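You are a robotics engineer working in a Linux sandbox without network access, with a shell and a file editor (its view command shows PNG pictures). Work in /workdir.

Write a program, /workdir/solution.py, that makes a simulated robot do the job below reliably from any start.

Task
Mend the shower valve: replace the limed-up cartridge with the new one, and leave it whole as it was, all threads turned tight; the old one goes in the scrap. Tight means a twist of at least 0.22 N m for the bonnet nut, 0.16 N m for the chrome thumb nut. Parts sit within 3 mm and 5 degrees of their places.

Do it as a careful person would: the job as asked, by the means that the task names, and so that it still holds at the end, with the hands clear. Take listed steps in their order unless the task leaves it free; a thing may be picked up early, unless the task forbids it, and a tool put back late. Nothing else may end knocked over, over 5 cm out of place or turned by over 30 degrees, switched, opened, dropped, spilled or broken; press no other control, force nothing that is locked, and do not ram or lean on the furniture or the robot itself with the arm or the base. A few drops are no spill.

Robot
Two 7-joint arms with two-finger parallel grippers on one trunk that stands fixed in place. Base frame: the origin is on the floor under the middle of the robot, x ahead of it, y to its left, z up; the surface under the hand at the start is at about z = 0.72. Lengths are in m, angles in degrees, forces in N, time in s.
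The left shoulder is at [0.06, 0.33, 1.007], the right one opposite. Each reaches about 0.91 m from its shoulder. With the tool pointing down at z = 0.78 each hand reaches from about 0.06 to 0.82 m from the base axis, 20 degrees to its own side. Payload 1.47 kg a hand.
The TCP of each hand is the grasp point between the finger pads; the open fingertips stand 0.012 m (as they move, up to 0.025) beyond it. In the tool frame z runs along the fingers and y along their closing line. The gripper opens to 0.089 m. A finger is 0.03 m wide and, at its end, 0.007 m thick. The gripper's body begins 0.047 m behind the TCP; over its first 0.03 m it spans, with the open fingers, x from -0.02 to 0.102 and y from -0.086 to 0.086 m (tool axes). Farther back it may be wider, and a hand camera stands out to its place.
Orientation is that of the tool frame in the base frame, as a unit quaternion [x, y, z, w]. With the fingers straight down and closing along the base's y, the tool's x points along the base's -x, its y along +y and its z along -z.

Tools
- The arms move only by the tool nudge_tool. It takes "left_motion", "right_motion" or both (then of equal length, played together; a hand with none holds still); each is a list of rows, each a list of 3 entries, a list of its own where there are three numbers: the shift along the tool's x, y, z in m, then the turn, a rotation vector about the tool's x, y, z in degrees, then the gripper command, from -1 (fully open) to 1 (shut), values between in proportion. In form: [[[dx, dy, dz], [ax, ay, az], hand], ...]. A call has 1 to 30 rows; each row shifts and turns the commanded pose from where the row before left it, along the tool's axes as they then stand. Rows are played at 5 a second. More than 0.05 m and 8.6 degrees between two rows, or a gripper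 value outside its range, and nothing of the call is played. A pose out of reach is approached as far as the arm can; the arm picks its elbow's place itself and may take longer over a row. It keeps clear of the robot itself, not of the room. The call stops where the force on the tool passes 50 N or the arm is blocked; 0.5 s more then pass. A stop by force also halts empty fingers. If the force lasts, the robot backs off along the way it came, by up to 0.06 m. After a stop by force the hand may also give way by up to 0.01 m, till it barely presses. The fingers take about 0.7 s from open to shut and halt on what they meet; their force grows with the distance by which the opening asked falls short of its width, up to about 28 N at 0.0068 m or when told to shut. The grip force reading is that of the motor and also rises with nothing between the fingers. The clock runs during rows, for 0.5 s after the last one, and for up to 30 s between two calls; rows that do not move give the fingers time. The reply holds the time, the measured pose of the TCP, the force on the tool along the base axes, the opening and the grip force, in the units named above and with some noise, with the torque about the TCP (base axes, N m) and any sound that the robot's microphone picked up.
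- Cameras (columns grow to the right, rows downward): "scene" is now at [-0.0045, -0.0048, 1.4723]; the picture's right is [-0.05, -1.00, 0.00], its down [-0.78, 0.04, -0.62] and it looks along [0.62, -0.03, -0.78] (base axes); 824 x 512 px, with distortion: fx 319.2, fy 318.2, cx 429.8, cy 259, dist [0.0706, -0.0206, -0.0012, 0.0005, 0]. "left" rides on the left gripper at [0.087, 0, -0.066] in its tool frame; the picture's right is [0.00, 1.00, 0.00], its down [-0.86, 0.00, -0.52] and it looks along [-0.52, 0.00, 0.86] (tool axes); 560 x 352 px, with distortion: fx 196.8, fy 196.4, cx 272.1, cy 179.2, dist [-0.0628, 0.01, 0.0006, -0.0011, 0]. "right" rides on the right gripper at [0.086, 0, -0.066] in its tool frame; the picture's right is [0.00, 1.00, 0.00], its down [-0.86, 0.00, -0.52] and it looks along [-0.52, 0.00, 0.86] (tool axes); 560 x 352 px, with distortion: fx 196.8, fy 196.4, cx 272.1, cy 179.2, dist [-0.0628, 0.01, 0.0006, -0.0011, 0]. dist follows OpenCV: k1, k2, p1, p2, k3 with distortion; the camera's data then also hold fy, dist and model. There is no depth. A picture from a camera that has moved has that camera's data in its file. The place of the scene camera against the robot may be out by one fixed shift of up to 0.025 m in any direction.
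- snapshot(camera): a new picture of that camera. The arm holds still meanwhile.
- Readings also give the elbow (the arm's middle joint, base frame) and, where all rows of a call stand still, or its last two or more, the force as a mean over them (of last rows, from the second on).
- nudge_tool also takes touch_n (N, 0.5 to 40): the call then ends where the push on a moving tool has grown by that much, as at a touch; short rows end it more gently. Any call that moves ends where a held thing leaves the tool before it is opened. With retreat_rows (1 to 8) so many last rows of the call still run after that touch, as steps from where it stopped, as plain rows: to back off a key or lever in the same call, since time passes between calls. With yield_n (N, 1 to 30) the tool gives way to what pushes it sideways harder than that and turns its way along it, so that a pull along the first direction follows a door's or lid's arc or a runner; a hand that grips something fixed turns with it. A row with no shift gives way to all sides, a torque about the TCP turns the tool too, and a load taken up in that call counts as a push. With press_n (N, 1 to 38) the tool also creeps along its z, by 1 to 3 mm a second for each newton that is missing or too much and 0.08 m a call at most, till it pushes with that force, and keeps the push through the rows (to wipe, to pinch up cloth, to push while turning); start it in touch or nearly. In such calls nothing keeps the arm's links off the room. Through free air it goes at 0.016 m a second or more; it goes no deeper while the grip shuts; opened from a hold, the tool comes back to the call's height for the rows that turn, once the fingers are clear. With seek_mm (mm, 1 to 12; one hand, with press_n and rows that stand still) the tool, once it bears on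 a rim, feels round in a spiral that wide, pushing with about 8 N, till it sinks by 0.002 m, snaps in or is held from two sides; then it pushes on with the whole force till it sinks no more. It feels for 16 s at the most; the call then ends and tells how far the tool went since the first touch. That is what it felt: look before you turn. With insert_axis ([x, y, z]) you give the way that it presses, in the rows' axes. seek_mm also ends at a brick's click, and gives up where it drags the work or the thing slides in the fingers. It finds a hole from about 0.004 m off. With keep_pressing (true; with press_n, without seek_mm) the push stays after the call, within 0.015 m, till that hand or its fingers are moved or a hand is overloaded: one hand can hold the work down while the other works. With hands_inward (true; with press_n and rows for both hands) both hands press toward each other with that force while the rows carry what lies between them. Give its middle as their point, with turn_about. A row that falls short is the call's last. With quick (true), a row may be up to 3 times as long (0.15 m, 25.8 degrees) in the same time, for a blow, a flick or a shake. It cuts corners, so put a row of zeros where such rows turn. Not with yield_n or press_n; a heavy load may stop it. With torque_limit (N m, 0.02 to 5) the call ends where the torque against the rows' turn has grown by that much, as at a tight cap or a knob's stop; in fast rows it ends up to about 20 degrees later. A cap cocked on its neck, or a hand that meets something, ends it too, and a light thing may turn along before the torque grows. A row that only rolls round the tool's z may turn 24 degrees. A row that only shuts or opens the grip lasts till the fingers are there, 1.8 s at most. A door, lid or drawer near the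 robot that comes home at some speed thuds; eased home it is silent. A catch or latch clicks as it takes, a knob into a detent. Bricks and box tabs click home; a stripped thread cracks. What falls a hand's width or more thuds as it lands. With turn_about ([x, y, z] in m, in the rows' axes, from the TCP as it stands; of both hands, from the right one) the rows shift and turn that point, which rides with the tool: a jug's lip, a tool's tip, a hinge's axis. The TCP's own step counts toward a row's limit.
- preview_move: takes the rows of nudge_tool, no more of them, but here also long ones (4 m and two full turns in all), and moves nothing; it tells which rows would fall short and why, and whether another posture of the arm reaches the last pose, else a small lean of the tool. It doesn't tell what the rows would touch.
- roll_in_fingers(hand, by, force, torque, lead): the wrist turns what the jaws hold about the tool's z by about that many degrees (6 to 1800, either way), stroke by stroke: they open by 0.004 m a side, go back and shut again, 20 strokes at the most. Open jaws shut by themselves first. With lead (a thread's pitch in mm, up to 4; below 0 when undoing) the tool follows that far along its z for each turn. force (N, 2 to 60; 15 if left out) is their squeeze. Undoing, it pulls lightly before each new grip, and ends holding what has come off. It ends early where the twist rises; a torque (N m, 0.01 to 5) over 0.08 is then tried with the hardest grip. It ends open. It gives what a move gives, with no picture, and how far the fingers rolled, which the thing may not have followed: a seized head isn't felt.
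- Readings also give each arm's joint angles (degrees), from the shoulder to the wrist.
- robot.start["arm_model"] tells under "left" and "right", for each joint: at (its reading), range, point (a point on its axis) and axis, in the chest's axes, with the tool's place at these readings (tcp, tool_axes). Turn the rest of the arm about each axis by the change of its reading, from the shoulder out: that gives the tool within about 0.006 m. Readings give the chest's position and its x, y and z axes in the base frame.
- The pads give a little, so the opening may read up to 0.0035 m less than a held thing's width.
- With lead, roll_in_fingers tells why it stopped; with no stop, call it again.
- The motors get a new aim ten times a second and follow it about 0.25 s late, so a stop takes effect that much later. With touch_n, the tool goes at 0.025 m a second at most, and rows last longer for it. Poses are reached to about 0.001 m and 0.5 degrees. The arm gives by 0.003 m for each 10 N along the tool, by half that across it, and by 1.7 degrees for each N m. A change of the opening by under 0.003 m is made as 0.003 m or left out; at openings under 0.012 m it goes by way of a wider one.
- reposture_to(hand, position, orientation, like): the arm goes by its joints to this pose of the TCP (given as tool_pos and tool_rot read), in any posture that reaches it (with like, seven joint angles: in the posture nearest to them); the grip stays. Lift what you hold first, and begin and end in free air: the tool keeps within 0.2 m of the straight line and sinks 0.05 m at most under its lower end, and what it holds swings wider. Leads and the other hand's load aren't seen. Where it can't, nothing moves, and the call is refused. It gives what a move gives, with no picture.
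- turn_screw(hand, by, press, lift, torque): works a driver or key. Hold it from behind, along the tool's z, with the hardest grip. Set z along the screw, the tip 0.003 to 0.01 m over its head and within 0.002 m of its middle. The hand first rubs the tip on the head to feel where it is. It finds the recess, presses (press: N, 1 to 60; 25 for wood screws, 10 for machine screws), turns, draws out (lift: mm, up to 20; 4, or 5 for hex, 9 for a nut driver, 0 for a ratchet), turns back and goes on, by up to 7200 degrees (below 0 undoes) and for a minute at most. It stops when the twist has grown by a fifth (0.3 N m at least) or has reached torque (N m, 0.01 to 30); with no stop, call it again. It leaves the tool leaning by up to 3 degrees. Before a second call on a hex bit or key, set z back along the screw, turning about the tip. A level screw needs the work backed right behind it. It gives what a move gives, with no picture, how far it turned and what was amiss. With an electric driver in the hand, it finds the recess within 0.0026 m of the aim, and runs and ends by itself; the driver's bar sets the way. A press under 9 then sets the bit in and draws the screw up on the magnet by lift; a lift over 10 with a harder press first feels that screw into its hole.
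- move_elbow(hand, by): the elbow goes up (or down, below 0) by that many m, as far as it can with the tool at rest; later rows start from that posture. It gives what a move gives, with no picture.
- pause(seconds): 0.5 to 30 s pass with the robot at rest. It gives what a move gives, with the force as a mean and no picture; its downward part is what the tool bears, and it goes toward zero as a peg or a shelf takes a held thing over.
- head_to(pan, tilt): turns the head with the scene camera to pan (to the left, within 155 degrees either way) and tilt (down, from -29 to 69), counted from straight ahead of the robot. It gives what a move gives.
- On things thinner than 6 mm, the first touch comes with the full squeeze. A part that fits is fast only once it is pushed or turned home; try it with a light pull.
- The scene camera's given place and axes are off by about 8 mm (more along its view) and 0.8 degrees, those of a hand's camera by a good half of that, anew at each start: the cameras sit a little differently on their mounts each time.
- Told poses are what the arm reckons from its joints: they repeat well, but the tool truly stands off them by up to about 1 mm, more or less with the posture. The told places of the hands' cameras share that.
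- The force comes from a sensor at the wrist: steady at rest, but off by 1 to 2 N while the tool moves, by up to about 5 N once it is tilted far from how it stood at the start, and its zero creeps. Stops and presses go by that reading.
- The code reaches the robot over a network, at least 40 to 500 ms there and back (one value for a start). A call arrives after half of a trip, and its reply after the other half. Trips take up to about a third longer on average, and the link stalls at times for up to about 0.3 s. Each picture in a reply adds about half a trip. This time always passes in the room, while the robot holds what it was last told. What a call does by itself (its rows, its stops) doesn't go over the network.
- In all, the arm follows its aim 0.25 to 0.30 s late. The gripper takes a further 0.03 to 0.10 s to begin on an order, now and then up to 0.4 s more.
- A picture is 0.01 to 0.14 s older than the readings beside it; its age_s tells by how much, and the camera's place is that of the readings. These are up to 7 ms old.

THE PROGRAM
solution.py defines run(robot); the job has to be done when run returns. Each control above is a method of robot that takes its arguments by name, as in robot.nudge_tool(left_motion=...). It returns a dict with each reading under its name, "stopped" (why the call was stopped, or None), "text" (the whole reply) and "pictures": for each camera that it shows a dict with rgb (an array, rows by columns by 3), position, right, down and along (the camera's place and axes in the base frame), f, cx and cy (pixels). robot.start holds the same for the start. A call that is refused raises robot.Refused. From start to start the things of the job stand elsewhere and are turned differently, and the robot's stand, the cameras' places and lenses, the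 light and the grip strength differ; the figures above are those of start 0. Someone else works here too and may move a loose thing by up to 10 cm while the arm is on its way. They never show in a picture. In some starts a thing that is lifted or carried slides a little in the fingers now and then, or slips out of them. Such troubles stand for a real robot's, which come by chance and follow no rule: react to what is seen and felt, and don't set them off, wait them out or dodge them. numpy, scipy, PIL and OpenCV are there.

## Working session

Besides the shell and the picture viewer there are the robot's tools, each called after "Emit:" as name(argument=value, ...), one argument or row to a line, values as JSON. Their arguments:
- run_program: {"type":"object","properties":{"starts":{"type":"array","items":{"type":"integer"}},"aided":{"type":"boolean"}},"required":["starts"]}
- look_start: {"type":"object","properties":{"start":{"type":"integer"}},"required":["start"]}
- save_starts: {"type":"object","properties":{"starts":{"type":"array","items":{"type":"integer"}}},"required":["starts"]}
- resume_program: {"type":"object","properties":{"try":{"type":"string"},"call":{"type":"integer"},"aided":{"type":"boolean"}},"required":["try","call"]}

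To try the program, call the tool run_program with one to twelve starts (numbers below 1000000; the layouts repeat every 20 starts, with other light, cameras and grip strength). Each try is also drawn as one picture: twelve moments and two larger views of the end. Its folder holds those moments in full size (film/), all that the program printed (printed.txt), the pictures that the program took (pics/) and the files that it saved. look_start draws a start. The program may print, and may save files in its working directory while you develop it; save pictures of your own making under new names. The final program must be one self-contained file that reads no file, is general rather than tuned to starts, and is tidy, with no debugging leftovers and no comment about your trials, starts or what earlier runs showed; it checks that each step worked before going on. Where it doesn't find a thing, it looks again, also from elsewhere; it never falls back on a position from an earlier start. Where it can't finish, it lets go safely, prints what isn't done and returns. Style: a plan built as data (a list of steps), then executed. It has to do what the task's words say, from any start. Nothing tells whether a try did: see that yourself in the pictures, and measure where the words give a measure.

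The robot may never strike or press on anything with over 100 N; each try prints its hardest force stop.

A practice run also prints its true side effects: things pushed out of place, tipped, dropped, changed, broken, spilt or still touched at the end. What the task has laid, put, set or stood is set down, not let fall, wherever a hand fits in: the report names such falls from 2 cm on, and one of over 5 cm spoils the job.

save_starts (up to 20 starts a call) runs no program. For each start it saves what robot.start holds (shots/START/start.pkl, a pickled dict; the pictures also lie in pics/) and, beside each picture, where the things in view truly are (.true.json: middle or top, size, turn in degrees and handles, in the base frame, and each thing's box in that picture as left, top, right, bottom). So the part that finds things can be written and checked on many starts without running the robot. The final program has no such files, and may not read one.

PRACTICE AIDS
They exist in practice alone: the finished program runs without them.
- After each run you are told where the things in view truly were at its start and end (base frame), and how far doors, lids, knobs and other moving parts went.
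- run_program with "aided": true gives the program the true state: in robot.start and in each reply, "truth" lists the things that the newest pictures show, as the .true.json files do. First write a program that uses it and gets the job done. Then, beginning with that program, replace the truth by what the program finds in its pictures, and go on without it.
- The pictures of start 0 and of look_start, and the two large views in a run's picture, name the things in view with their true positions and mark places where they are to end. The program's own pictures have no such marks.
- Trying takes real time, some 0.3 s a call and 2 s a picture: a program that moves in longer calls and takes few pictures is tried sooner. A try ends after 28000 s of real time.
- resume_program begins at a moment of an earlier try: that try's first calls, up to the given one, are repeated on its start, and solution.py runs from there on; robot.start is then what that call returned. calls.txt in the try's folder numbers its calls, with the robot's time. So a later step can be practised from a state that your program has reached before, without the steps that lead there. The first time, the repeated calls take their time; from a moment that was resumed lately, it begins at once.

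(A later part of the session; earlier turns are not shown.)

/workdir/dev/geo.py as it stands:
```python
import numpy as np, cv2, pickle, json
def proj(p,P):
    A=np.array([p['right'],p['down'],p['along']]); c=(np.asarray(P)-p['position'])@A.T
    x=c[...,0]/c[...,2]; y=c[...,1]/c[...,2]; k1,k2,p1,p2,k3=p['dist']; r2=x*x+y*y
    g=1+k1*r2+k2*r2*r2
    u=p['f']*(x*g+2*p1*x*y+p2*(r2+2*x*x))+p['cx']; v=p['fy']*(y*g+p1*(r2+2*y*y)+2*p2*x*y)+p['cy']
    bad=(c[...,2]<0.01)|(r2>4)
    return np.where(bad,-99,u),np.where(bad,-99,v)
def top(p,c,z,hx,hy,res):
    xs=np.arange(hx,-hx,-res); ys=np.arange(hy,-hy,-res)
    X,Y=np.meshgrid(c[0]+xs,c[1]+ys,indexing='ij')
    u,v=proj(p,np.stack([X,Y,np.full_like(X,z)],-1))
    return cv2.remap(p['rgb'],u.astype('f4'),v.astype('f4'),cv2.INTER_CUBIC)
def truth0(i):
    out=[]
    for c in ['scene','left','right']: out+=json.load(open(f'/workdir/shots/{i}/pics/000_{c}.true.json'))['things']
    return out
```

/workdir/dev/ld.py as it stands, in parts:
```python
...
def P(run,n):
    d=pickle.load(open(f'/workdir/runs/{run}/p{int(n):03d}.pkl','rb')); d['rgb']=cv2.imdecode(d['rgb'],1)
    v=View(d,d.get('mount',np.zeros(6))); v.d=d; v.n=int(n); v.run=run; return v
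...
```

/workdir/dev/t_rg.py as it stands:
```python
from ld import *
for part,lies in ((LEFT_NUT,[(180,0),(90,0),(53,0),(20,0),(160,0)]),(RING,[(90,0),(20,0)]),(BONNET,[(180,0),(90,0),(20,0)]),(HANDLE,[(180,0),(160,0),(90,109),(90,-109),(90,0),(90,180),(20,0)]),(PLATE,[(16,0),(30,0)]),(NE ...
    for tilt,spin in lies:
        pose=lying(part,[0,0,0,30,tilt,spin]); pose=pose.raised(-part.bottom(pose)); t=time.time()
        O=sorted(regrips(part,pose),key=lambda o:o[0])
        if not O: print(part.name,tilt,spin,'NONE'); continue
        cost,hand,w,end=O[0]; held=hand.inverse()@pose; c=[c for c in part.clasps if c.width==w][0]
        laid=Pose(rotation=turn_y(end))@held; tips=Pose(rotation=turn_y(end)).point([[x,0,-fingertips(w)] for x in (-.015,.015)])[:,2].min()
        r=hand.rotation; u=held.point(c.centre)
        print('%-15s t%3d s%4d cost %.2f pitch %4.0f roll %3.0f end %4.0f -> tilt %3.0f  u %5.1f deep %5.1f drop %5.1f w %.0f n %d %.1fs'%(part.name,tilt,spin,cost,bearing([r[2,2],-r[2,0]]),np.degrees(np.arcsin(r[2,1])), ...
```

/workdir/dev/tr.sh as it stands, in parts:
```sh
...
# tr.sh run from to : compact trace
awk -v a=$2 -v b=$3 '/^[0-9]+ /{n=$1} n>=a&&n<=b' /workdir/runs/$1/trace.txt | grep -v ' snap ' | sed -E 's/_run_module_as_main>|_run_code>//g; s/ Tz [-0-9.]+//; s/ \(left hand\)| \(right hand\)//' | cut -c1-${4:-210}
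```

Emit:
run_program(
  starts=[4,7],
  aided=true,
)

```text
start 4: the program ran to its end; ended at 130 s after 33 calls; force stops 0; side effects: none; picture: runs/026_start4/film.png
truly, at the start (base frame, m): new cartridge middle [0.465, -0.406, 0.77], turned 159.0 degrees; face plate middle [0.375, 0.0, 0.814], turned -90.0 degrees; stop ring middle [0.375, 0.0, 0.83], turned -90.0 degrees; shower handle middle [0.355, 0.0, 0.85], turned -90.0 degrees; chrome thumb nut middle [0.375, 0.06, 0.814], turned -90.0 degrees; chrome thumb nut middle [0.375, -0.06, 0.814], turned -90.0 degrees; scrap top [0.535, 0.36, 0.724], turned -90.0 degrees; scrap tray middle [0.535, 0.36, 0.735], turned -90.0 degrees; shower valve leaflet middle [0.743, -0.035, 0.853], turned -91.0 degrees
truly, at the end (base frame, m): new cartridge middle [0.465, -0.406, 0.77], turned 159.0 degrees; face plate middle [0.375, 0.0, 0.814], turned -90.0 degrees; shower handle middle [0.355, 0.0, 0.85], turned -90.0 degrees; chrome thumb nut middle [0.375, 0.06, 0.814], turned -90.0 degrees; chrome thumb nut middle [0.375, -0.06, 0.814], turned -90.0 degrees; scrap top [0.535, 0.36, 0.724], turned -90.0 degrees; scrap tray middle [0.535, 0.36, 0.735], turned -90.0 degrees
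8 1.3 ] None 
at [  10    3  -34  142    2   36 -146] [0.43 0.5  0.82] [0.12 0.35 1.3 ] None 
at [ 32   4  15 121  -1  56 -42] [ 0.38 -0.02  0.92] [0.11 0.28 1.3 ] None 
at [  3 -14 -34 157 -14  35 -79] [0.34 0.49 0.82] [0.03 0.36 1.3 ] None 
at [ 34   4  13 121  -1  56 -42] [ 0.38 -0.02  0.92] [0.11 0.28 1.3 ] None 
at [ 21 -12  -6 157  -2  35 -73] [0.37 0.24 0.82] [0.05 0.34 1.3 ] None 
at [ 33   4  14 121  -1  56 -42] [ 0.38 -0.02  0.92] [0.11 0.28 1.3 ] None 
at [ 18  40 -18  86  14  56  96] [0.68 0.29 0.82] [0.28 0.28 1.2 ] None 
at [ 33   4  14 121  -1  56 -42] [ 0.38 -0.02  0.92] [0.11 0.28 1.3 ] None 
home [ 10 -42 -20 136 -13  84 -64] [0.33 0.42 1.05] [-0.09  0.38  1.26] None 
home [  3 -40 -15 136 -10  83 -68] [0.33 0.42 1.05] [-0.09  0.35  1.26] None 
--- lift 1
at [ 12 -22 -28 164 -17  37 -90] [0.34 0.39 0.82] [0.   0.37 1.3 ] None 
   elbow [ 12 -22 -27 163 -17  37 -90] [0.34 0.39 0.82] [0.   0.37 1.3 ] None OOR
      ['left hand out of reach, approached as far as the arm can: row 1']
at [ 35   4  12 120  -1  56 -42] [ 0.38 -0.02  0.92] [0.11 0.28 1.3 ] None 
at [  11    3  -35  142    3   36 -146] [0.43 0.5  0.82] [0.12 0.35 1.3 ] None 
   elbow [  11    2  -35  142    3   36 -146] [0.43 0.5  0.82] [0.12 0.35 1.3 ] None OOR
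      ['left hand out of reach, approached as far as the arm can: row 1']
at [ 33   4  14 121  -1  56 -42] [ 0.38 -0.02  0.92] [0.11 0.28 1.3 ] None 
at [  3 -15 -34 157 -14  36 -79] [0.34 0.48 0.82] [0.03 0.36 1.3 ] None 
   elbow [  3 -15 -34 158 -14  36 -79] [0.34 0.48 0.82] [0.03 0.36 1.3 ] None OOR
      ['left hand out of reach, approached as far as the arm can: row 1']
at [ 34   4  13 121  -1  56 -43] [ 0.38 -0.02  0.92] [0.11 0.28 1.3 ] None 
at [ 20 -12  -6 157  -2  35 -74] [0.37 0.25 0.82] [0.05 0.34 1.3 ] None 
   elbow [ 20 -12  -6 157  -2  35 -74] [0.37 0.24 0.82] [0.05 0.34 1.3 ] None OOR
      ['left hand out of reach, approached as far as the arm can: row 1']
at [ 33   4  14 121  -1  56 -42] [ 0.38 -0.02  0.92] [0.11 0.28 1.3 ] None 
at [ 18  40 -18  86  14  56  96] [0.68 0.28 0.82] [0.28 0.28 1.2 ] None 
   elbow [ 18  40 -18  86  14  56  96] [0.68 0.28 0.82] [0.28 0.28 1.2 ] None OOR
      ['left hand out of reach, approached as far as the arm can: row 1']
at [ 33   4  14 121  -1  56 -42] [ 0.38 -0.02  0.92] [0.11 0.28 1.3 ] None 
home [ 10 -42 -20 136 -13  84 -64] [0.33 0.42 1.05] [-0.09  0.38  1.26] None 
home [  3 -40 -15 136 -10  83 -68] [0.33 0.42 1.05] [-0.09  0.35  1.26] None 
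The valve is mended.

start 7: the program ran to its end; ended at 128 s after 33 calls; force stops 0; side effects: none; picture: runs/026_start7/film.png
truly, at the start (base frame, m): new cartridge middle [0.717, -0.307, 0.77], turned 133.0 degrees; face plate middle [0.525, -0.1, 0.814], turned -90.0 degrees; shower handle middle [0.505, -0.1, 0.85], turned -90.0 degrees; chrome thumb nut middle [0.525, -0.04, 0.814], turned -90.0 degrees; chrome thumb nut middle [0.525, -0.16, 0.814], turned -90.0 degrees; scrap top [0.685, 0.26, 0.724], turned -90.0 degrees
truly, at the end (base frame, m): new cartridge middle [0.717, -0.307, 0.77], turned 133.0 degrees; face plate middle [0.525, -0.1, 0.814], turned -90.0 degrees; shower handle middle [0.505, -0.1, 0.85], turned -90.0 degrees; chrome thumb nut middle [0.525, -0.04, 0.814], turned -90.0 degrees; chrome thumb nut middle [0.525, -0.16, 0.814], turned -90.0 degrees; scrap top [0.685, 0.26, 0.724], turned -90.0 degrees
.32 1.25] None 
at [ 49  37 -11  73   7  70 -52] [ 0.54 -0.1   0.92] [0.21 0.17 1.21] None 
at [ 27  11 -37 133  11  39 -78] [0.5  0.4  0.82] [0.16 0.31 1.29] None 
at [ 49  37 -11  73   7  71 -52] [ 0.54 -0.1   0.92] [0.21 0.17 1.21] None 
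at [ 39  18 -20 121   9  42 -77] [0.53 0.16 0.82] [0.18 0.26 1.27] None 
at [ 50  37 -12  73   8  70 -52] [ 0.54 -0.1   0.92] [0.21 0.17 1.21] None 
the left arm was stopped on its way
at [ 15  70 -35  21  33  92 103] [0.76 0.22 0.89] [0.35 0.28 1.07] None OOR
at [ 46  37  -6  73   4  70 -50] [ 0.54 -0.1   0.92] [0.22 0.18 1.21] None 
home [ 23 -46 -28 136 -20  86 -56] [0.33 0.42 1.05] [-0.09  0.42  1.24] None 
home [ 15 -43 -23 136 -16  85 -61] [0.33 0.42 1.05] [-0.09  0.39  1.25] None 
--- lift 1
at [ 28   9 -26 134   6  38 -92] [0.5  0.32 0.82] [0.15 0.31 1.29] None 
   elbow [ 28   9 -26 134   6  38 -92] [0.5  0.32 0.82] [0.15 0.31 1.29] None OOR
      ['left hand out of reach, approached as far as the arm can: row 1']
at [ 48  37  -9  73   6  71 -52] [ 0.54 -0.1   0.92] [0.21 0.17 1.21] None 
at [  11   24  -22  113   12   45 -137] [0.58 0.41 0.82] [0.22 0.32 1.25] None 
   elbow [  11   24  -22  113   12   45 -137] [0.58 0.42 0.82] [0.22 0.32 1.25] None OOR
      ['left hand out of reach, approached as far as the arm can: row 1']
at [ 48  37 -10  73   6  71 -52] [ 0.54 -0.1   0.92] [0.21 0.17 1.21] None 
at [ 26  11 -35 133  10  39 -77] [0.5  0.41 0.82] [0.16 0.31 1.29] None 
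   elbow [ 26  11 -35 133  10  39 -77] [0.5  0.4  0.82] [0.16 0.31 1.29] None OOR
      ['left hand out of reach, approached as far as the arm can: row 1']
at [ 49  37 -10  73   7  71 -52] [ 0.54 -0.1   0.92] [0.21 0.17 1.21] None 
at [ 38  18 -19 121   9  42 -77] [0.53 0.17 0.82] [0.18 0.26 1.27] None 
   elbow [ 38  18 -19 121   9  42 -77] [0.53 0.16 0.82] [0.18 0.26 1.27] None OOR
      ['left hand out of reach, approached as far as the arm can: row 1']
at [ 49  37 -11  73   7  70 -52] [ 0.54 -0.1   0.92] [0.21 0.17 1.21] None 
the left arm was stopped on its way
at [ 15  71 -35  20  33  92 104] [0.76 0.22 0.89] [0.35 0.28 1.06] None OOR
   elbow [ 16  69 -35  24  32  91 103] [0.76 0.22 0.89] [0.35 0.28 1.07] None OOR
      ['left hand out of reach, approached as far as the arm can: row 1']
at [ 46  36  -6  74   4  70 -51] [ 0.54 -0.1   0.92] [0.22 0.18 1.21] None 
home [ 21 -45 -27 136 -19  86 -58] [0.33 0.42 1.05] [-0.09  0.41  1.25] None 
home [ 15 -43 -23 136 -16  85 -61] [0.33 0.42 1.05] [-0.09  0.39  1.25] None 
The valve is mended.
```

```bash
cd /workdir/runs; f(){ sed -n "$2,$3p" $1/trace.txt | grep -v ' snap \|travel\|jaws\|settle\|posture off\|back_off' | sed -E 's/_run_module_as_main>|_run_code>//g; s/ Tz [-0-9.]+//; s/out of reach, approached as far as the arm can//' | cut -c1-170; echo; }; f 025_start0 1446 1520; f 025_start4 1690 1750;  grep -A1 'regrip' 025_start5/trace.txt | grep regrip | sed -n '1,400p' | uniq -c | cut -c1-80 | head -5; sed -n 2580,2700p 025_start5/trace.txt | grep '\* close\|regrip\|T face' | cut -c1-140
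```

```text
      * DROP face plate at row 9 of 25
        T face plate 0.514 0.134 0.754 y-93 t18
      * PRINT take off the face plate: the face plate slipped out of the fingers
      * changes [(0.983, [0.53, 0.145]), (0.584, [0.548, 0.415]), (0.549, [0.485, 0.073]), (0.546, [0.458, 0.082]), (0.469, [0.566, 0.391]), (0.466, [0.449, 0.136])]
      * close [0.5133, 0.1345, 0.7541, 104.7441, 17.7531, -0.0] 0.80
      * regrip 0.81 awk 0.00 tilt 6 width 0.04 end 24.0
1114 t3476 l recover>turn_up>feel p 0.5115 0.1431 0.7712 e -0.1 6.1 -75.3 F -0.9 0.6 2.1 g 0.0516 0 j7 122 stopped in row 20 (left hand): touch
1116 t3479 l turn_up>lift_clear>feel p 0.5109 0.1425 0.7864 e -0.2 6.1 -75.3 F -1.4 0.7 -0.9 g 0.0420 28 j7 123 
        T face plate 0.514 0.134 0.768 y-93 t18
        T face plate 0.505 0.390 0.786 y103 t0
        T face plate 0.507 0.394 0.769 y103 t16
1119 t3488 l turn_up>lay_down>feel p 0.5081 0.3911 0.7882 e -1.9 24.1 119.6 F -1.0 0.9 -0.9 g 0.0420 28 j7 -119 stopped in row 3 (left hand): touch
        T face plate 0.508 0.395 0.768 y104 t24
        T face plate 0.508 0.393 0.757 y108 t20
1121 t3491 l turn_up>lay_down>release p 0.5079 0.3906 0.8141 e -1.9 24.0 119.6 F -0.9 1.1 1.6 g 0.0556 0 j7 -114 
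      * changes [(1.04, [0.518, 0.412]), (0.535, [0.59, 0.442]), (0.445, [0.443, 0.412]), (0.404, [0.5, 0.313]), (0.363, [0.524, -0.668]), (0.303, [0.431, 0.367])]
      * close [0.5074, 0.3917, 0.7579, 198.4342, 19.3287, 0.0] 0.87
      * close [0.5077, 0.3919, 0.7576, 198.9805, 19.582, 0.0] 0.85
      * regrip 0.66 awk 0.00 tilt 20 width 0.04 end 0.0
1140 t3544 l recover>turn_up>feel p 0.5028 0.3893 0.7716 e 0.2 19.6 -161.2 F -1.0 0.8 2.2 g 0.0516 0 j7 24 stopped in row 20 (left hand): touch
        T face plate 0.508 0.391 0.757 y109 t20
1142 t3548 l turn_up>lift_clear>feel p 0.5021 0.3896 0.7862 e 0.1 19.6 -161.2 F -1.3 0.5 -1.2 g 0.0404 28 j7 24 
        T face plate 0.508 0.392 0.770 y109 t20
        T face plate 0.512 0.392 0.772 y-150 t3
1144 t3554 l turn_up>lay_down>feel p 0.5103 0.3927 0.7884 e 2.1 -0.6 -59.9 F -1.6 0.9 1.7 g 0.0404 28 j7 103 stopped in row 2 (left hand): touch
        T face plate 0.507 0.391 0.757 y-149 t20
1146 t3556 l turn_up>lay_down>release p 0.5104 0.3927 0.8143 e 2.1 -0.6 -59.9 F -1.2 0.8 1.5 g 0.0543 0 j7 105 
      * changes [(0.934, [0.518, 0.412]), (0.507, [0.476, 0.457]), (0.382, [0.578, 0.385]), (0.359, [0.497, 0.313]), (0.352, [0.524, -0.668]), (0.346, [0.554, 0.346])]

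      * close [0.362, 0.4617, 0.7386, -0.0015, 0.0, 0.0] 0.22
      * close [0.3954, 0.1973, 0.7375, 179.5396, 91.0447, 0.0] 0.58
      * close [0.3955, 0.1972, 0.7372, 179.5348, 90.8444, 0.0] 0.59
      * regrip 2.22 awk 0.19 tilt 7 width 0.012 end 6.0
1328 t3874 l recover>turn_up>feel p 0.3315 0.1972 0.7508 e -0.2 7.0 179.8 F 0.1 -0.9 -0.8 g 0.0240 0 j7 42 
1330 t3877 l turn_up>lift_clear>feel p 0.3315 0.1974 0.7653 e -0.2 6.9 179.8 F -0.1 -0.8 -1.4 g 0.0100 28 j7 35 
1332 t3881 l turn_up>lay_down>feel p 0.3310 0.1996 0.7614 e -0.1 6.1 -179.8 F -0.3 -0.7 -1.7 g 0.0100 28 j7 34 
1333 t3884 l turn_up>lay_down>feel p 0.3320 0.1989 0.7518 e 0.0 6.3 -179.8 F 0.2 -0.4 0.1 g 0.0100 27 j7 39 stopped in row 13 (left hand): touch
1335 t3887 l turn_up>lay_down>release p 0.3314 0.1995 0.7917 e 0.0 6.4 -179.8 F -0.3 -0.6 -0.5 g 0.0240 0 j7 30 
      * changes [(0.887, [0.372, 0.471]), (0.747, [0.375, 0.201]), (0.61, [0.33, 0.201]), (0.557, [0.306, 0.492]), (0.53, [0.372, 0.399]), (0.452, [0.426, 0.471])]
      * close [0.3601, 0.4609, 0.7395, -0.7829, 0.0, -0.0] 0.24
      * close [0.3956, 0.203, 0.7379, 178.844, 92.281, 0.0] 0.53
      * close [0.3952, 0.2029, 0.7374, 180.4975, 90.5778, -0.0] 0.60
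      * regrip 2.25 awk 0.32 tilt 11 width 0.012 end 10.0

      1       * regrip 2.58 awk 0.39 tilt 6 width 0.0304 end -20.0
      1       * regrip 2.02 awk 0.13 tilt 15 width 0.044 end 68.0
      1       * regrip 2.70 awk 0.00 tilt 12 width 0.083 end 68.0
      1       * regrip 3.23 awk 0.14 tilt 12 width 0.044 end 68.0
      1       * regrip 2.35 awk 0.00 tilt 1 width 0.0304 end 2.0
      * close [0.4614, 0.1215, 0.7572, 107.9324, 19.1482, 0.0] 0.77
      * close [0.4615, 0.1214, 0.7573, 108.6834, 19.2648, -0.0] 0.81
      * regrip 0.97 awk 0.24 tilt 7 width 0.04 end 24.0
      * close [0.4607, 0.3866, 0.7569, 203.0812, 18.892, 0.0] 0.87
      * close [0.4606, 0.3864, 0.7573, 203.2346, 18.7837, 0.0] 0.86
      * regrip 0.65 awk 0.00 tilt 19 width 0.04 end 0.0
      * close [0.4583, 0.3899, 0.7566, 202.6935, 18.7527, -0.0] 0.85
      * close [0.4583, 0.3899, 0.7569, 202.3758, 18.7596, 0.0] 0.83
      * regrip 0.65 awk 0.00 tilt 19 width 0.04 end 0.0
      * close [0.4621, 0.3909, 0.7575, 206.6114, 18.8635, 0.0] 0.86
      * close [0.462, 0.3909, 0.7573, 206.7331, 18.9652, -0.0] 0.85
      * regrip 0.65 awk 0.00 tilt 19 width 0.04 end 0.0
```

```bash
cd /workdir/runs; sed -n 539,660p 025_start0/trace.txt | grep '\* \|T ' | grep -v posture | cut -c1-250; cd ../dev; python3 - <<'E'
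from ld import *
a=P('025_start4',4); b=P('025_start4',45)
cv2.imwrite('/workdir/pics/a.png',np.vstack([a.picture['rgb'],b.picture['rgb']])[:,:,::-1])
E
```

```text
      * DROP left thumb nut at row 5 of 16
        T stop ring 0.538 0.240 0.725 y-113 t0
        T chrome thumb nut 0.521 0.265 0.727 y-55 t0
      * PRINT again 0 left thumb nut: the left thumb nut slipped out of the fingers
      * changes [(0.593, [0.548, 0.412]), (0.453, [0.566, 0.391]), (0.401, [0.569, 0.433]), (0.124, [0.611, 0.262]), (0.115, [0.674, 0.394]), (0.088, [0.539, -0.668])]
      * close [0.5624, 0.4051, 0.7303, 6.0582, 0.0, 0.0] 0.22
      * close [0.563, 0.4099, 0.7301, 3.6837, 0.0, 0.0] 0.19
      * close [0.5574, 0.4032, 0.7335, 116.8588, 116.8253, 0.0] 0.22
      * close [0.6379, 0.2415, 0.7371, 57.3292, 45.0, -0.0] 0.23
      * wide [([0.543, -0.031, 0.785, 231.123, 25.601, -0.0], 0.37), ([0.524, 0.077, 0.747, 68.707, 168.676, -0.0], 0.35), ([0.545, -0.035, 0.808, 206.074, 53.599, 0.0], 0.32), ([0.514, -0.09, 0.753, 89.43, 72.405, -0.0], 0.3)]
      * close [0.5308, -0.0417, 0.806, -4.8609, 0.0, -0.0] 0.28
      * close [0.5034, 0.0784, 0.7528, 91.0024, 69.6795, 0.0] 0.20
      * close [0.5679, -0.0478, 0.8099, 1.8306, 0.0, 0.0] 0.26
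      * close [0.5357, -0.0481, 0.806, 177.9274, 0.0, -0.0] 0.25
      * wide [([0.52, 0.265, 0.731, -1.069, 180.0, 0.0], 0.61), ([0.538, 0.245, 0.736, 0.474, 0.0, 0.0], 0.49), ([0.53, 0.237, 0.728, 195.762, 156.914, -0.0], 0.47), ([0.519, 0.273, 0.742, 262.106, 12.435, 0.0], 0.32)]
      * close [0.5206, 0.2649, 0.7286, 11.6654, 0.0, 0.0] 0.83
      * close [0.5207, 0.2648, 0.7288, 9.9787, 0.0, 0.0] 0.79
      * PRINT again 0 left thumb nut: the left thumb nut was not found
      * changes [(0.578, [0.548, 0.415]), (0.472, [0.566, 0.388]), (0.401, [0.572, 0.433]), (0.113, [0.611, 0.265]), (0.104, [0.647, 0.379]), (0.102, [0.656, 0.244])]
      * close [0.5639, 0.4039, 0.7314, 123.7895, 85.0758, -0.0] 0.27
```

View /workdir/pics/a.png

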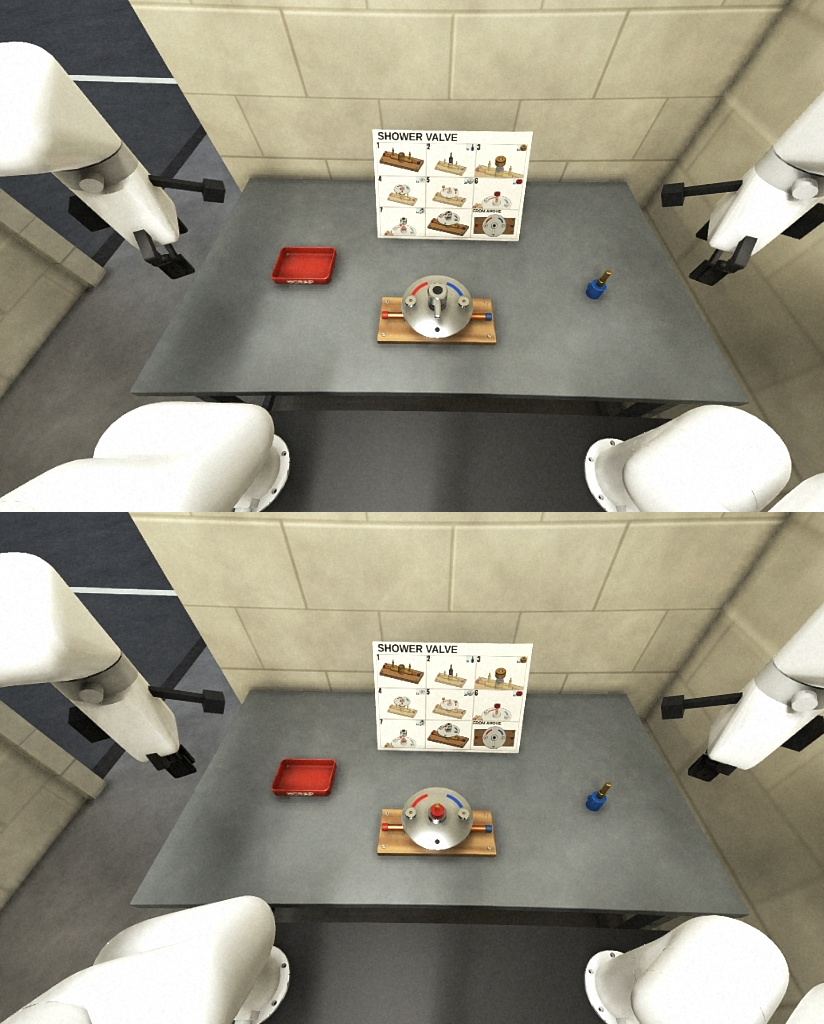

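```bash
cd /workdir/runs; sed -n 54,200p 025_start5/trace.txt | grep '\* \|T shower\|feel\|turn_up>jaws' | grep -v 'posture\|changes' | sed -E 's/ Tz [-0-9.]+//' | cut -c1-150; grep -h -A14 'width 0.083' 02[0-4]*/trace.txt | grep 'regrip\|T shower\|PRINT' | cut -c1-120 | head -40
```

```text
      * DROP handle at row 10 of 21
        T shower handle 0.544 0.231 0.737 y-104 t90
      * PRINT take off the handle: the handle slipped out of the fingers
      * close [0.5431, 0.2114, 0.7433, 169.4773, 95.7067, 110.8238] 0.57
      * regrip 2.58 awk 0.39 tilt 6 width 0.0304 end -20.0
53 t143 l recover>turn_up>jaws p 0.5306 0.1960 0.8210 e -0.1 -0.1 -85.5 F -0.2 0.0 -0.3 g 0.0429 0 j7 98 
57 t156 l recover>turn_up>feel p 0.5401 0.2117 0.7567 e -5.6 0.8 79.6 F -0.1 0.6 -0.6 g 0.0429 0 j7 -91 
58 t158 l recover>turn_up>jaws p 0.5402 0.2120 0.7578 e -5.6 0.8 79.5 F -0.5 0.2 0.4 g 0.0301 28 j7 -91 
        T shower handle 0.546 0.231 0.738 y-79 t96
59 t159 l turn_up>lift_clear>feel p 0.5402 0.2120 0.7724 e -5.6 0.8 79.5 F -0.2 -0.3 -1.7 g 0.0301 28 j7 -91 
        T shower handle 0.546 0.231 0.753 y-79 t96
        T shower handle 0.512 0.409 0.787 y-87 t90
        T shower handle 0.511 0.409 0.774 y-90 t90
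62 t170 l turn_up>lay_down>feel p 0.5110 0.4349 0.7655 e -0.2 -20.2 -89.9 F -0.2 0.4 -1.2 g 0.0301 28 j7 38 
        T shower handle 0.511 0.409 0.754 y-90 t90
63 t173 l turn_up>lay_down>feel p 0.5109 0.4346 0.7557 e -0.2 -20.2 -89.9 F 0.0 0.1 -0.1 g 0.0301 28 j7 37 stopped in row 12 (left hand): touch
        T shower handle 0.511 0.409 0.745 y-90 t90
        T shower handle 0.511 0.395 0.737 y91 t90
      * close [0.5094, 0.4148, 0.7425, 1.7123, 89.491, 99.6252] 0.60
      * close [0.509, 0.4146, 0.7421, 361.1607, 90.0604, 10.7711] 0.55
      * regrip 2.02 awk 0.13 tilt 15 width 0.044 end 68.0
82 t245 l recover>turn_up>jaws p 0.5186 0.3919 0.8227 e 0.1 0.1 -66.5 F 0.0 -0.3 -0.1 g 0.0557 0 j7 118 
86 t256 l recover>turn_up>feel p 0.5136 0.4109 0.7707 e -11.0 -9.7 -177.1 F -0.3 0.1 0.4 g 0.0557 0 j7 28 stopped in row 14 (left hand): touch
      * PRINT take off the handle: the fingers met something on their way down to the handle
      * close [0.5093, 0.4148, 0.7428, 1.4108, 88.9715, 100.9344] 0.57
      * close [0.5093, 0.4144, 0.7421, 2.0265, 89.5027, 100.3108] 0.58
      * regrip 2.70 awk 0.00 tilt 12 width 0.083 end 68.0
104 t326 l recover>turn_up>jaws p 0.5190 0.3923 0.8224 e -0.0 0.3 -66.3 F 0.0 -0.2 0.0 g 0.0883 0 j7 65 
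109 t339 l recover>turn_up>feel p 0.5190 0.3930 0.7476 e -10.5 -5.5 -177.0 F 0.3 -0.2 0.0 g 0.0883 0 j7 -31 
110 t341 l recover>turn_up>jaws p 0.5190 0.3928 0.7480 e -10.5 -5.5 -176.8 F -0.4 -0.4 0.2 g 0.0845 28 j7 -31 
111 t342 l turn_up>lift_clear>feel p 0.5187 0.3924 0.7621 e -10.5 -5.5 -176.8 F 0.1 -0.2 -1.9 g 0.0845 28 j7 -31 
        T shower handle 0.510 0.394 0.751 y91 t90
        T shower handle 0.482 0.275 0.769 y-56 t16
113 t351 l turn_up>lay_down>feel p 0.4775 0.2814 0.7594 e 0.2 67.9 120.6 F -0.1 0.1 -1.3 g 0.0845 28 j7 -165 
        T shower handle 0.482 0.274 0.748 y-56 t16
114 t354 l turn_up>lay_down>feel p 0.4773 0.2810 0.7507 e -0.1 68.1 120.3 F -0.5 -0.1 0.5 g 0.0845 28 j7 -166 stopped in row 11 (left hand): touch
        T shower handle 0.482 0.274 0.740 y-56 t16
        T shower handle 0.483 0.274 0.735 y-49 t0
      * close [0.4976, 0.2873, 0.7335, 41.2393, -0.0001, -0.4135] 0.75
      * located handle 0.4978 0.2874 yaw 40.4
131 t407 l _again>grip>feel p 0.4978 0.2863 0.7469 e -0.1 0.0 -169.9 F -0.1 0.3 0.0 g 0.0600 0 j7 -0 
136 t413 l _again>lift_clear>feel p 0.4982 0.2877 0.7614 e -0.1 0.0 -170.0 F -0.1 -0.4 -1.2 g 0.0440 28 j7 1 
        T shower handle 0.482 0.274 0.749 y-49 t0
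        T shower handle 0.475 0.230 0.879 y-49 t0
      * DROP handle at row 2 of 14
        T shower handle 0.578 0.258 0.753 y-88 t148
      * PRINT again 0 handle: the handle slipped out of the fingers
      * regrip 1.03 awk 1.84 tilt 8 width 0.083 end -8.0 contact [-0.001   0.02   -0.0114]
        T shower handle 0.597 0.288 0.750 y-165 t0
        T shower handle 0.466 0.371 0.764 y-92 t0
        T shower handle 0.466 0.371 0.744 y-92 t0
        T shower handle 0.467 0.370 0.735 y-92 t0
      * regrip 2.72 awk 6.29 tilt 49 width 0.083 end -28.0 contact [ 0.0048  0.02   -0.0104]
      * PRINT take off the handle: the fingers met something on their way down to the handle
      * regrip 2.28 awk 7.22 tilt 50 width 0.083 end -28.0 contact [-0.0008 -0.02   -0.0127]
        T shower valve leaflet 0.834 -0.016 0.853 y-95 t0
        T shower valve leaflet 0.836 -0.016 0.853 y-96 t0
      * PRINT take off the handle: the fingers met something on their way down to the handle
      * regrip 3.46 awk 6.17 tilt 41 width 0.083 end 18.0 contact [-0.0071 -0.02   -0.0133]
      * PRINT take off the handle: the fingers met something on their way down to the handle
      * regrip 3.38 awk 7.37 tilt 25 width 0.083 end 18.0 contact [ 0.0071 -0.02   -0.0047]
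        T shower valve leaflet 0.844 -0.020 0.853 y-97 t0
      * PRINT take off the handle: the fingers met something on their way down to the handle
      * regrip 2.90 awk 7.86 tilt 25 width 0.083 end 14.0 contact [ 0.0073  0.02   -0.0022]
        T shower valve leaflet 0.848 -0.020 0.853 y-97 t0
      * PRINT take off the handle: the fingers met something on their way down to the handle
      * PRINT Stopped: 6 attempts failed. Not done: take off the handle; take off the stop ring; undo the left thumb nut
      * regrip 3.21 awk 0.00 tilt 24 width 0.083 end 66.0 contact [-0.0009 -0.02   -0.0031]
        T shower handle 0.381 0.270 0.750 y59 t180
        T shower handle 0.488 0.368 0.770 y29 t90
        T shower handle 0.487 0.369 0.749 y30 t90
        T shower handle 0.487 0.368 0.737 y30 t90
      * regrip 1.62 awk 1.40 tilt 17 width 0.083 end 68.0 contact [ 0.0071 -0.02   -0.0063]
        T shower handle 0.482 0.364 0.738 y36 t92
      * PRINT take off the handle: the fingers did not close on the handle
        T shower handle 0.477 0.362 0.737 y30 t90
      * regrip 2.17 awk 0.57 tilt 14 width 0.083 end 68.0 contact [ 0.0074 -0.02   -0.0053]
        T shower handle 0.468 0.357 0.740 y32 t91
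      * PRINT take off the handle: the fingers did not close on the handle
        T shower handle 0.464 0.354 0.737 y30 t90
      * regrip 1.87 awk 0.00 tilt 28 width 0.083 end 64.0 contact [ 0.0027  0.02   -0.0143]
        T shower handle 0.428 0.257 0.752 y156 t90
        T shower handle 0.453 0.378 0.784 y118 t2
        T shower handle 0.452 0.378 0.764 y118 t2
```

```bash
cd /workdir/dev; python3 t_rg.py
```

```text
left thumb nut  t180 s   0 cost 3.91 pitch    0 roll  -0 end    0 -> tilt 180  u  -0.0 deep   2.0 drop  -2.5 w 24 n 690 0.2s
left thumb nut  t 90 s   0 cost 1.29 pitch  -22 roll   0 end   68 -> tilt   0  u   8.0 deep   3.0 drop  -1.9 w 24 n 232 0.1s
left thumb nut  t 53 s   0 cost 1.04 pitch   49 roll   0 end   -4 -> tilt   0  u   8.0 deep   5.0 drop  -2.9 w 24 n 315 0.1s
left thumb nut  t 20 s   0 cost 0.85 pitch   12 roll   0 end   -8 -> tilt   0  u  -0.0 deep   5.0 drop  -2.5 w 24 n 691 0.2s
left thumb nut  t160 s   0 cost 2.73 pitch   -4 roll   0 end   66 -> tilt  90  u   6.0 deep   4.0 drop  -2.2 w 24 n 695 0.3s
stop ring       t 90 s   0 cost 1.27 pitch  -22 roll   0 end   68 -> tilt   0  u  10.0 deep   2.0 drop  -0.1 w 32 n 232 0.1s
stop ring       t 20 s   0 cost 0.85 pitch   20 roll   0 end    0 -> tilt   0  u   2.0 deep   3.0 drop  -2.5 w 32 n 691 0.2s
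bonnet nut      t180 s   0 cost 2.86 pitch  -24 roll   0 end   66 -> tilt  90  u   0.0 deep   5.0 drop -10.9 w 53 n 690 0.2s
bonnet nut      t 90 s   0 cost 0.98 pitch  -22 roll   0 end   68 -> tilt   0  u   6.0 deep  10.0 drop  -2.4 w 53 n 232 0.1s
bonnet nut      t 20 s   0 cost 0.67 pitch   20 roll   0 end    0 -> tilt   0  u  -0.0 deep  10.0 drop  -4.5 w 53 n 691 0.2s
handle          t180 s   0 cost 2.68 pitch  -24 roll   0 end   66 -> tilt  90  u  -0.0 deep   8.0 drop  -5.0 w 44 n 114 0.1s
handle          t160 s   0 cost 2.54 pitch   44 roll   0 end  -26 -> tilt  90  u  -0.0 deep  10.0 drop  -6.4 w 44 n 119 0.1s
handle          t 90 s 109 cost 2.39 pitch   -1 roll   0 end  -20 -> tilt  90  u  -0.0 deep  10.0 drop  -7.5 w 30 n 117 0.1s
handle          t 90 s-109 cost 2.39 pitch    1 roll   0 end   20 -> tilt  90  u   0.0 deep  10.0 drop  -7.5 w 30 n 117 0.1s
handle          t 90 s   0 cost 0.97 pitch  -22 roll   0 end   68 -> tilt   0  u   6.0 deep   8.0 drop  -2.2 w 44 n 116 0.1s
handle          t 90 s 180 cost 0.97 pitch  -22 roll   0 end   68 -> tilt   0  u   6.0 deep   8.0 drop  -2.2 w 44 n 116 0.1s
handle          t 20 s   0 cost 0.65 pitch   16 roll   0 end   -4 -> tilt   0  u  -0.0 deep  10.0 drop  -2.5 w 44 n 115 0.1s
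face plate      t 16 s   0 cost 0.64 pitch   16 roll   0 end    0 -> tilt   0  u   0.0 deep   9.0 drop  -2.5 w 40 n 684 0.2s
face plate      t 30 s   0 cost 0.69 pitch   30 roll   0 end    0 -> tilt   0  u   0.0 deep   9.0 drop  -2.5 w 40 n 420 0.2s
new cartridge   t 90 s   0 cost 1.10 pitch  -22 roll   0 end   68 -> tilt   0  u  -0.0 deep   8.0 drop -67.1 w 12 n 348 0.3s
new cartridge   t 97 s   0 cost 1.48 pitch  -25 roll   0 end   68 -> tilt   4  u   0.0 deep   5.0 drop -69.2 w 12 n 348 0.3s
new cartridge   t 78 s   0 cost 1.04 pitch  -26 roll   0 end   52 -> tilt   0  u   0.0 deep  10.0 drop -66.0 w 12 n 354 0.2s
new cartridge   t 50 s   0 cost 0.95 pitch   -2 roll   0 end   48 -> tilt   0  u   0.0 deep  10.0 drop -66.2 w 12 n 628 0.3s
```

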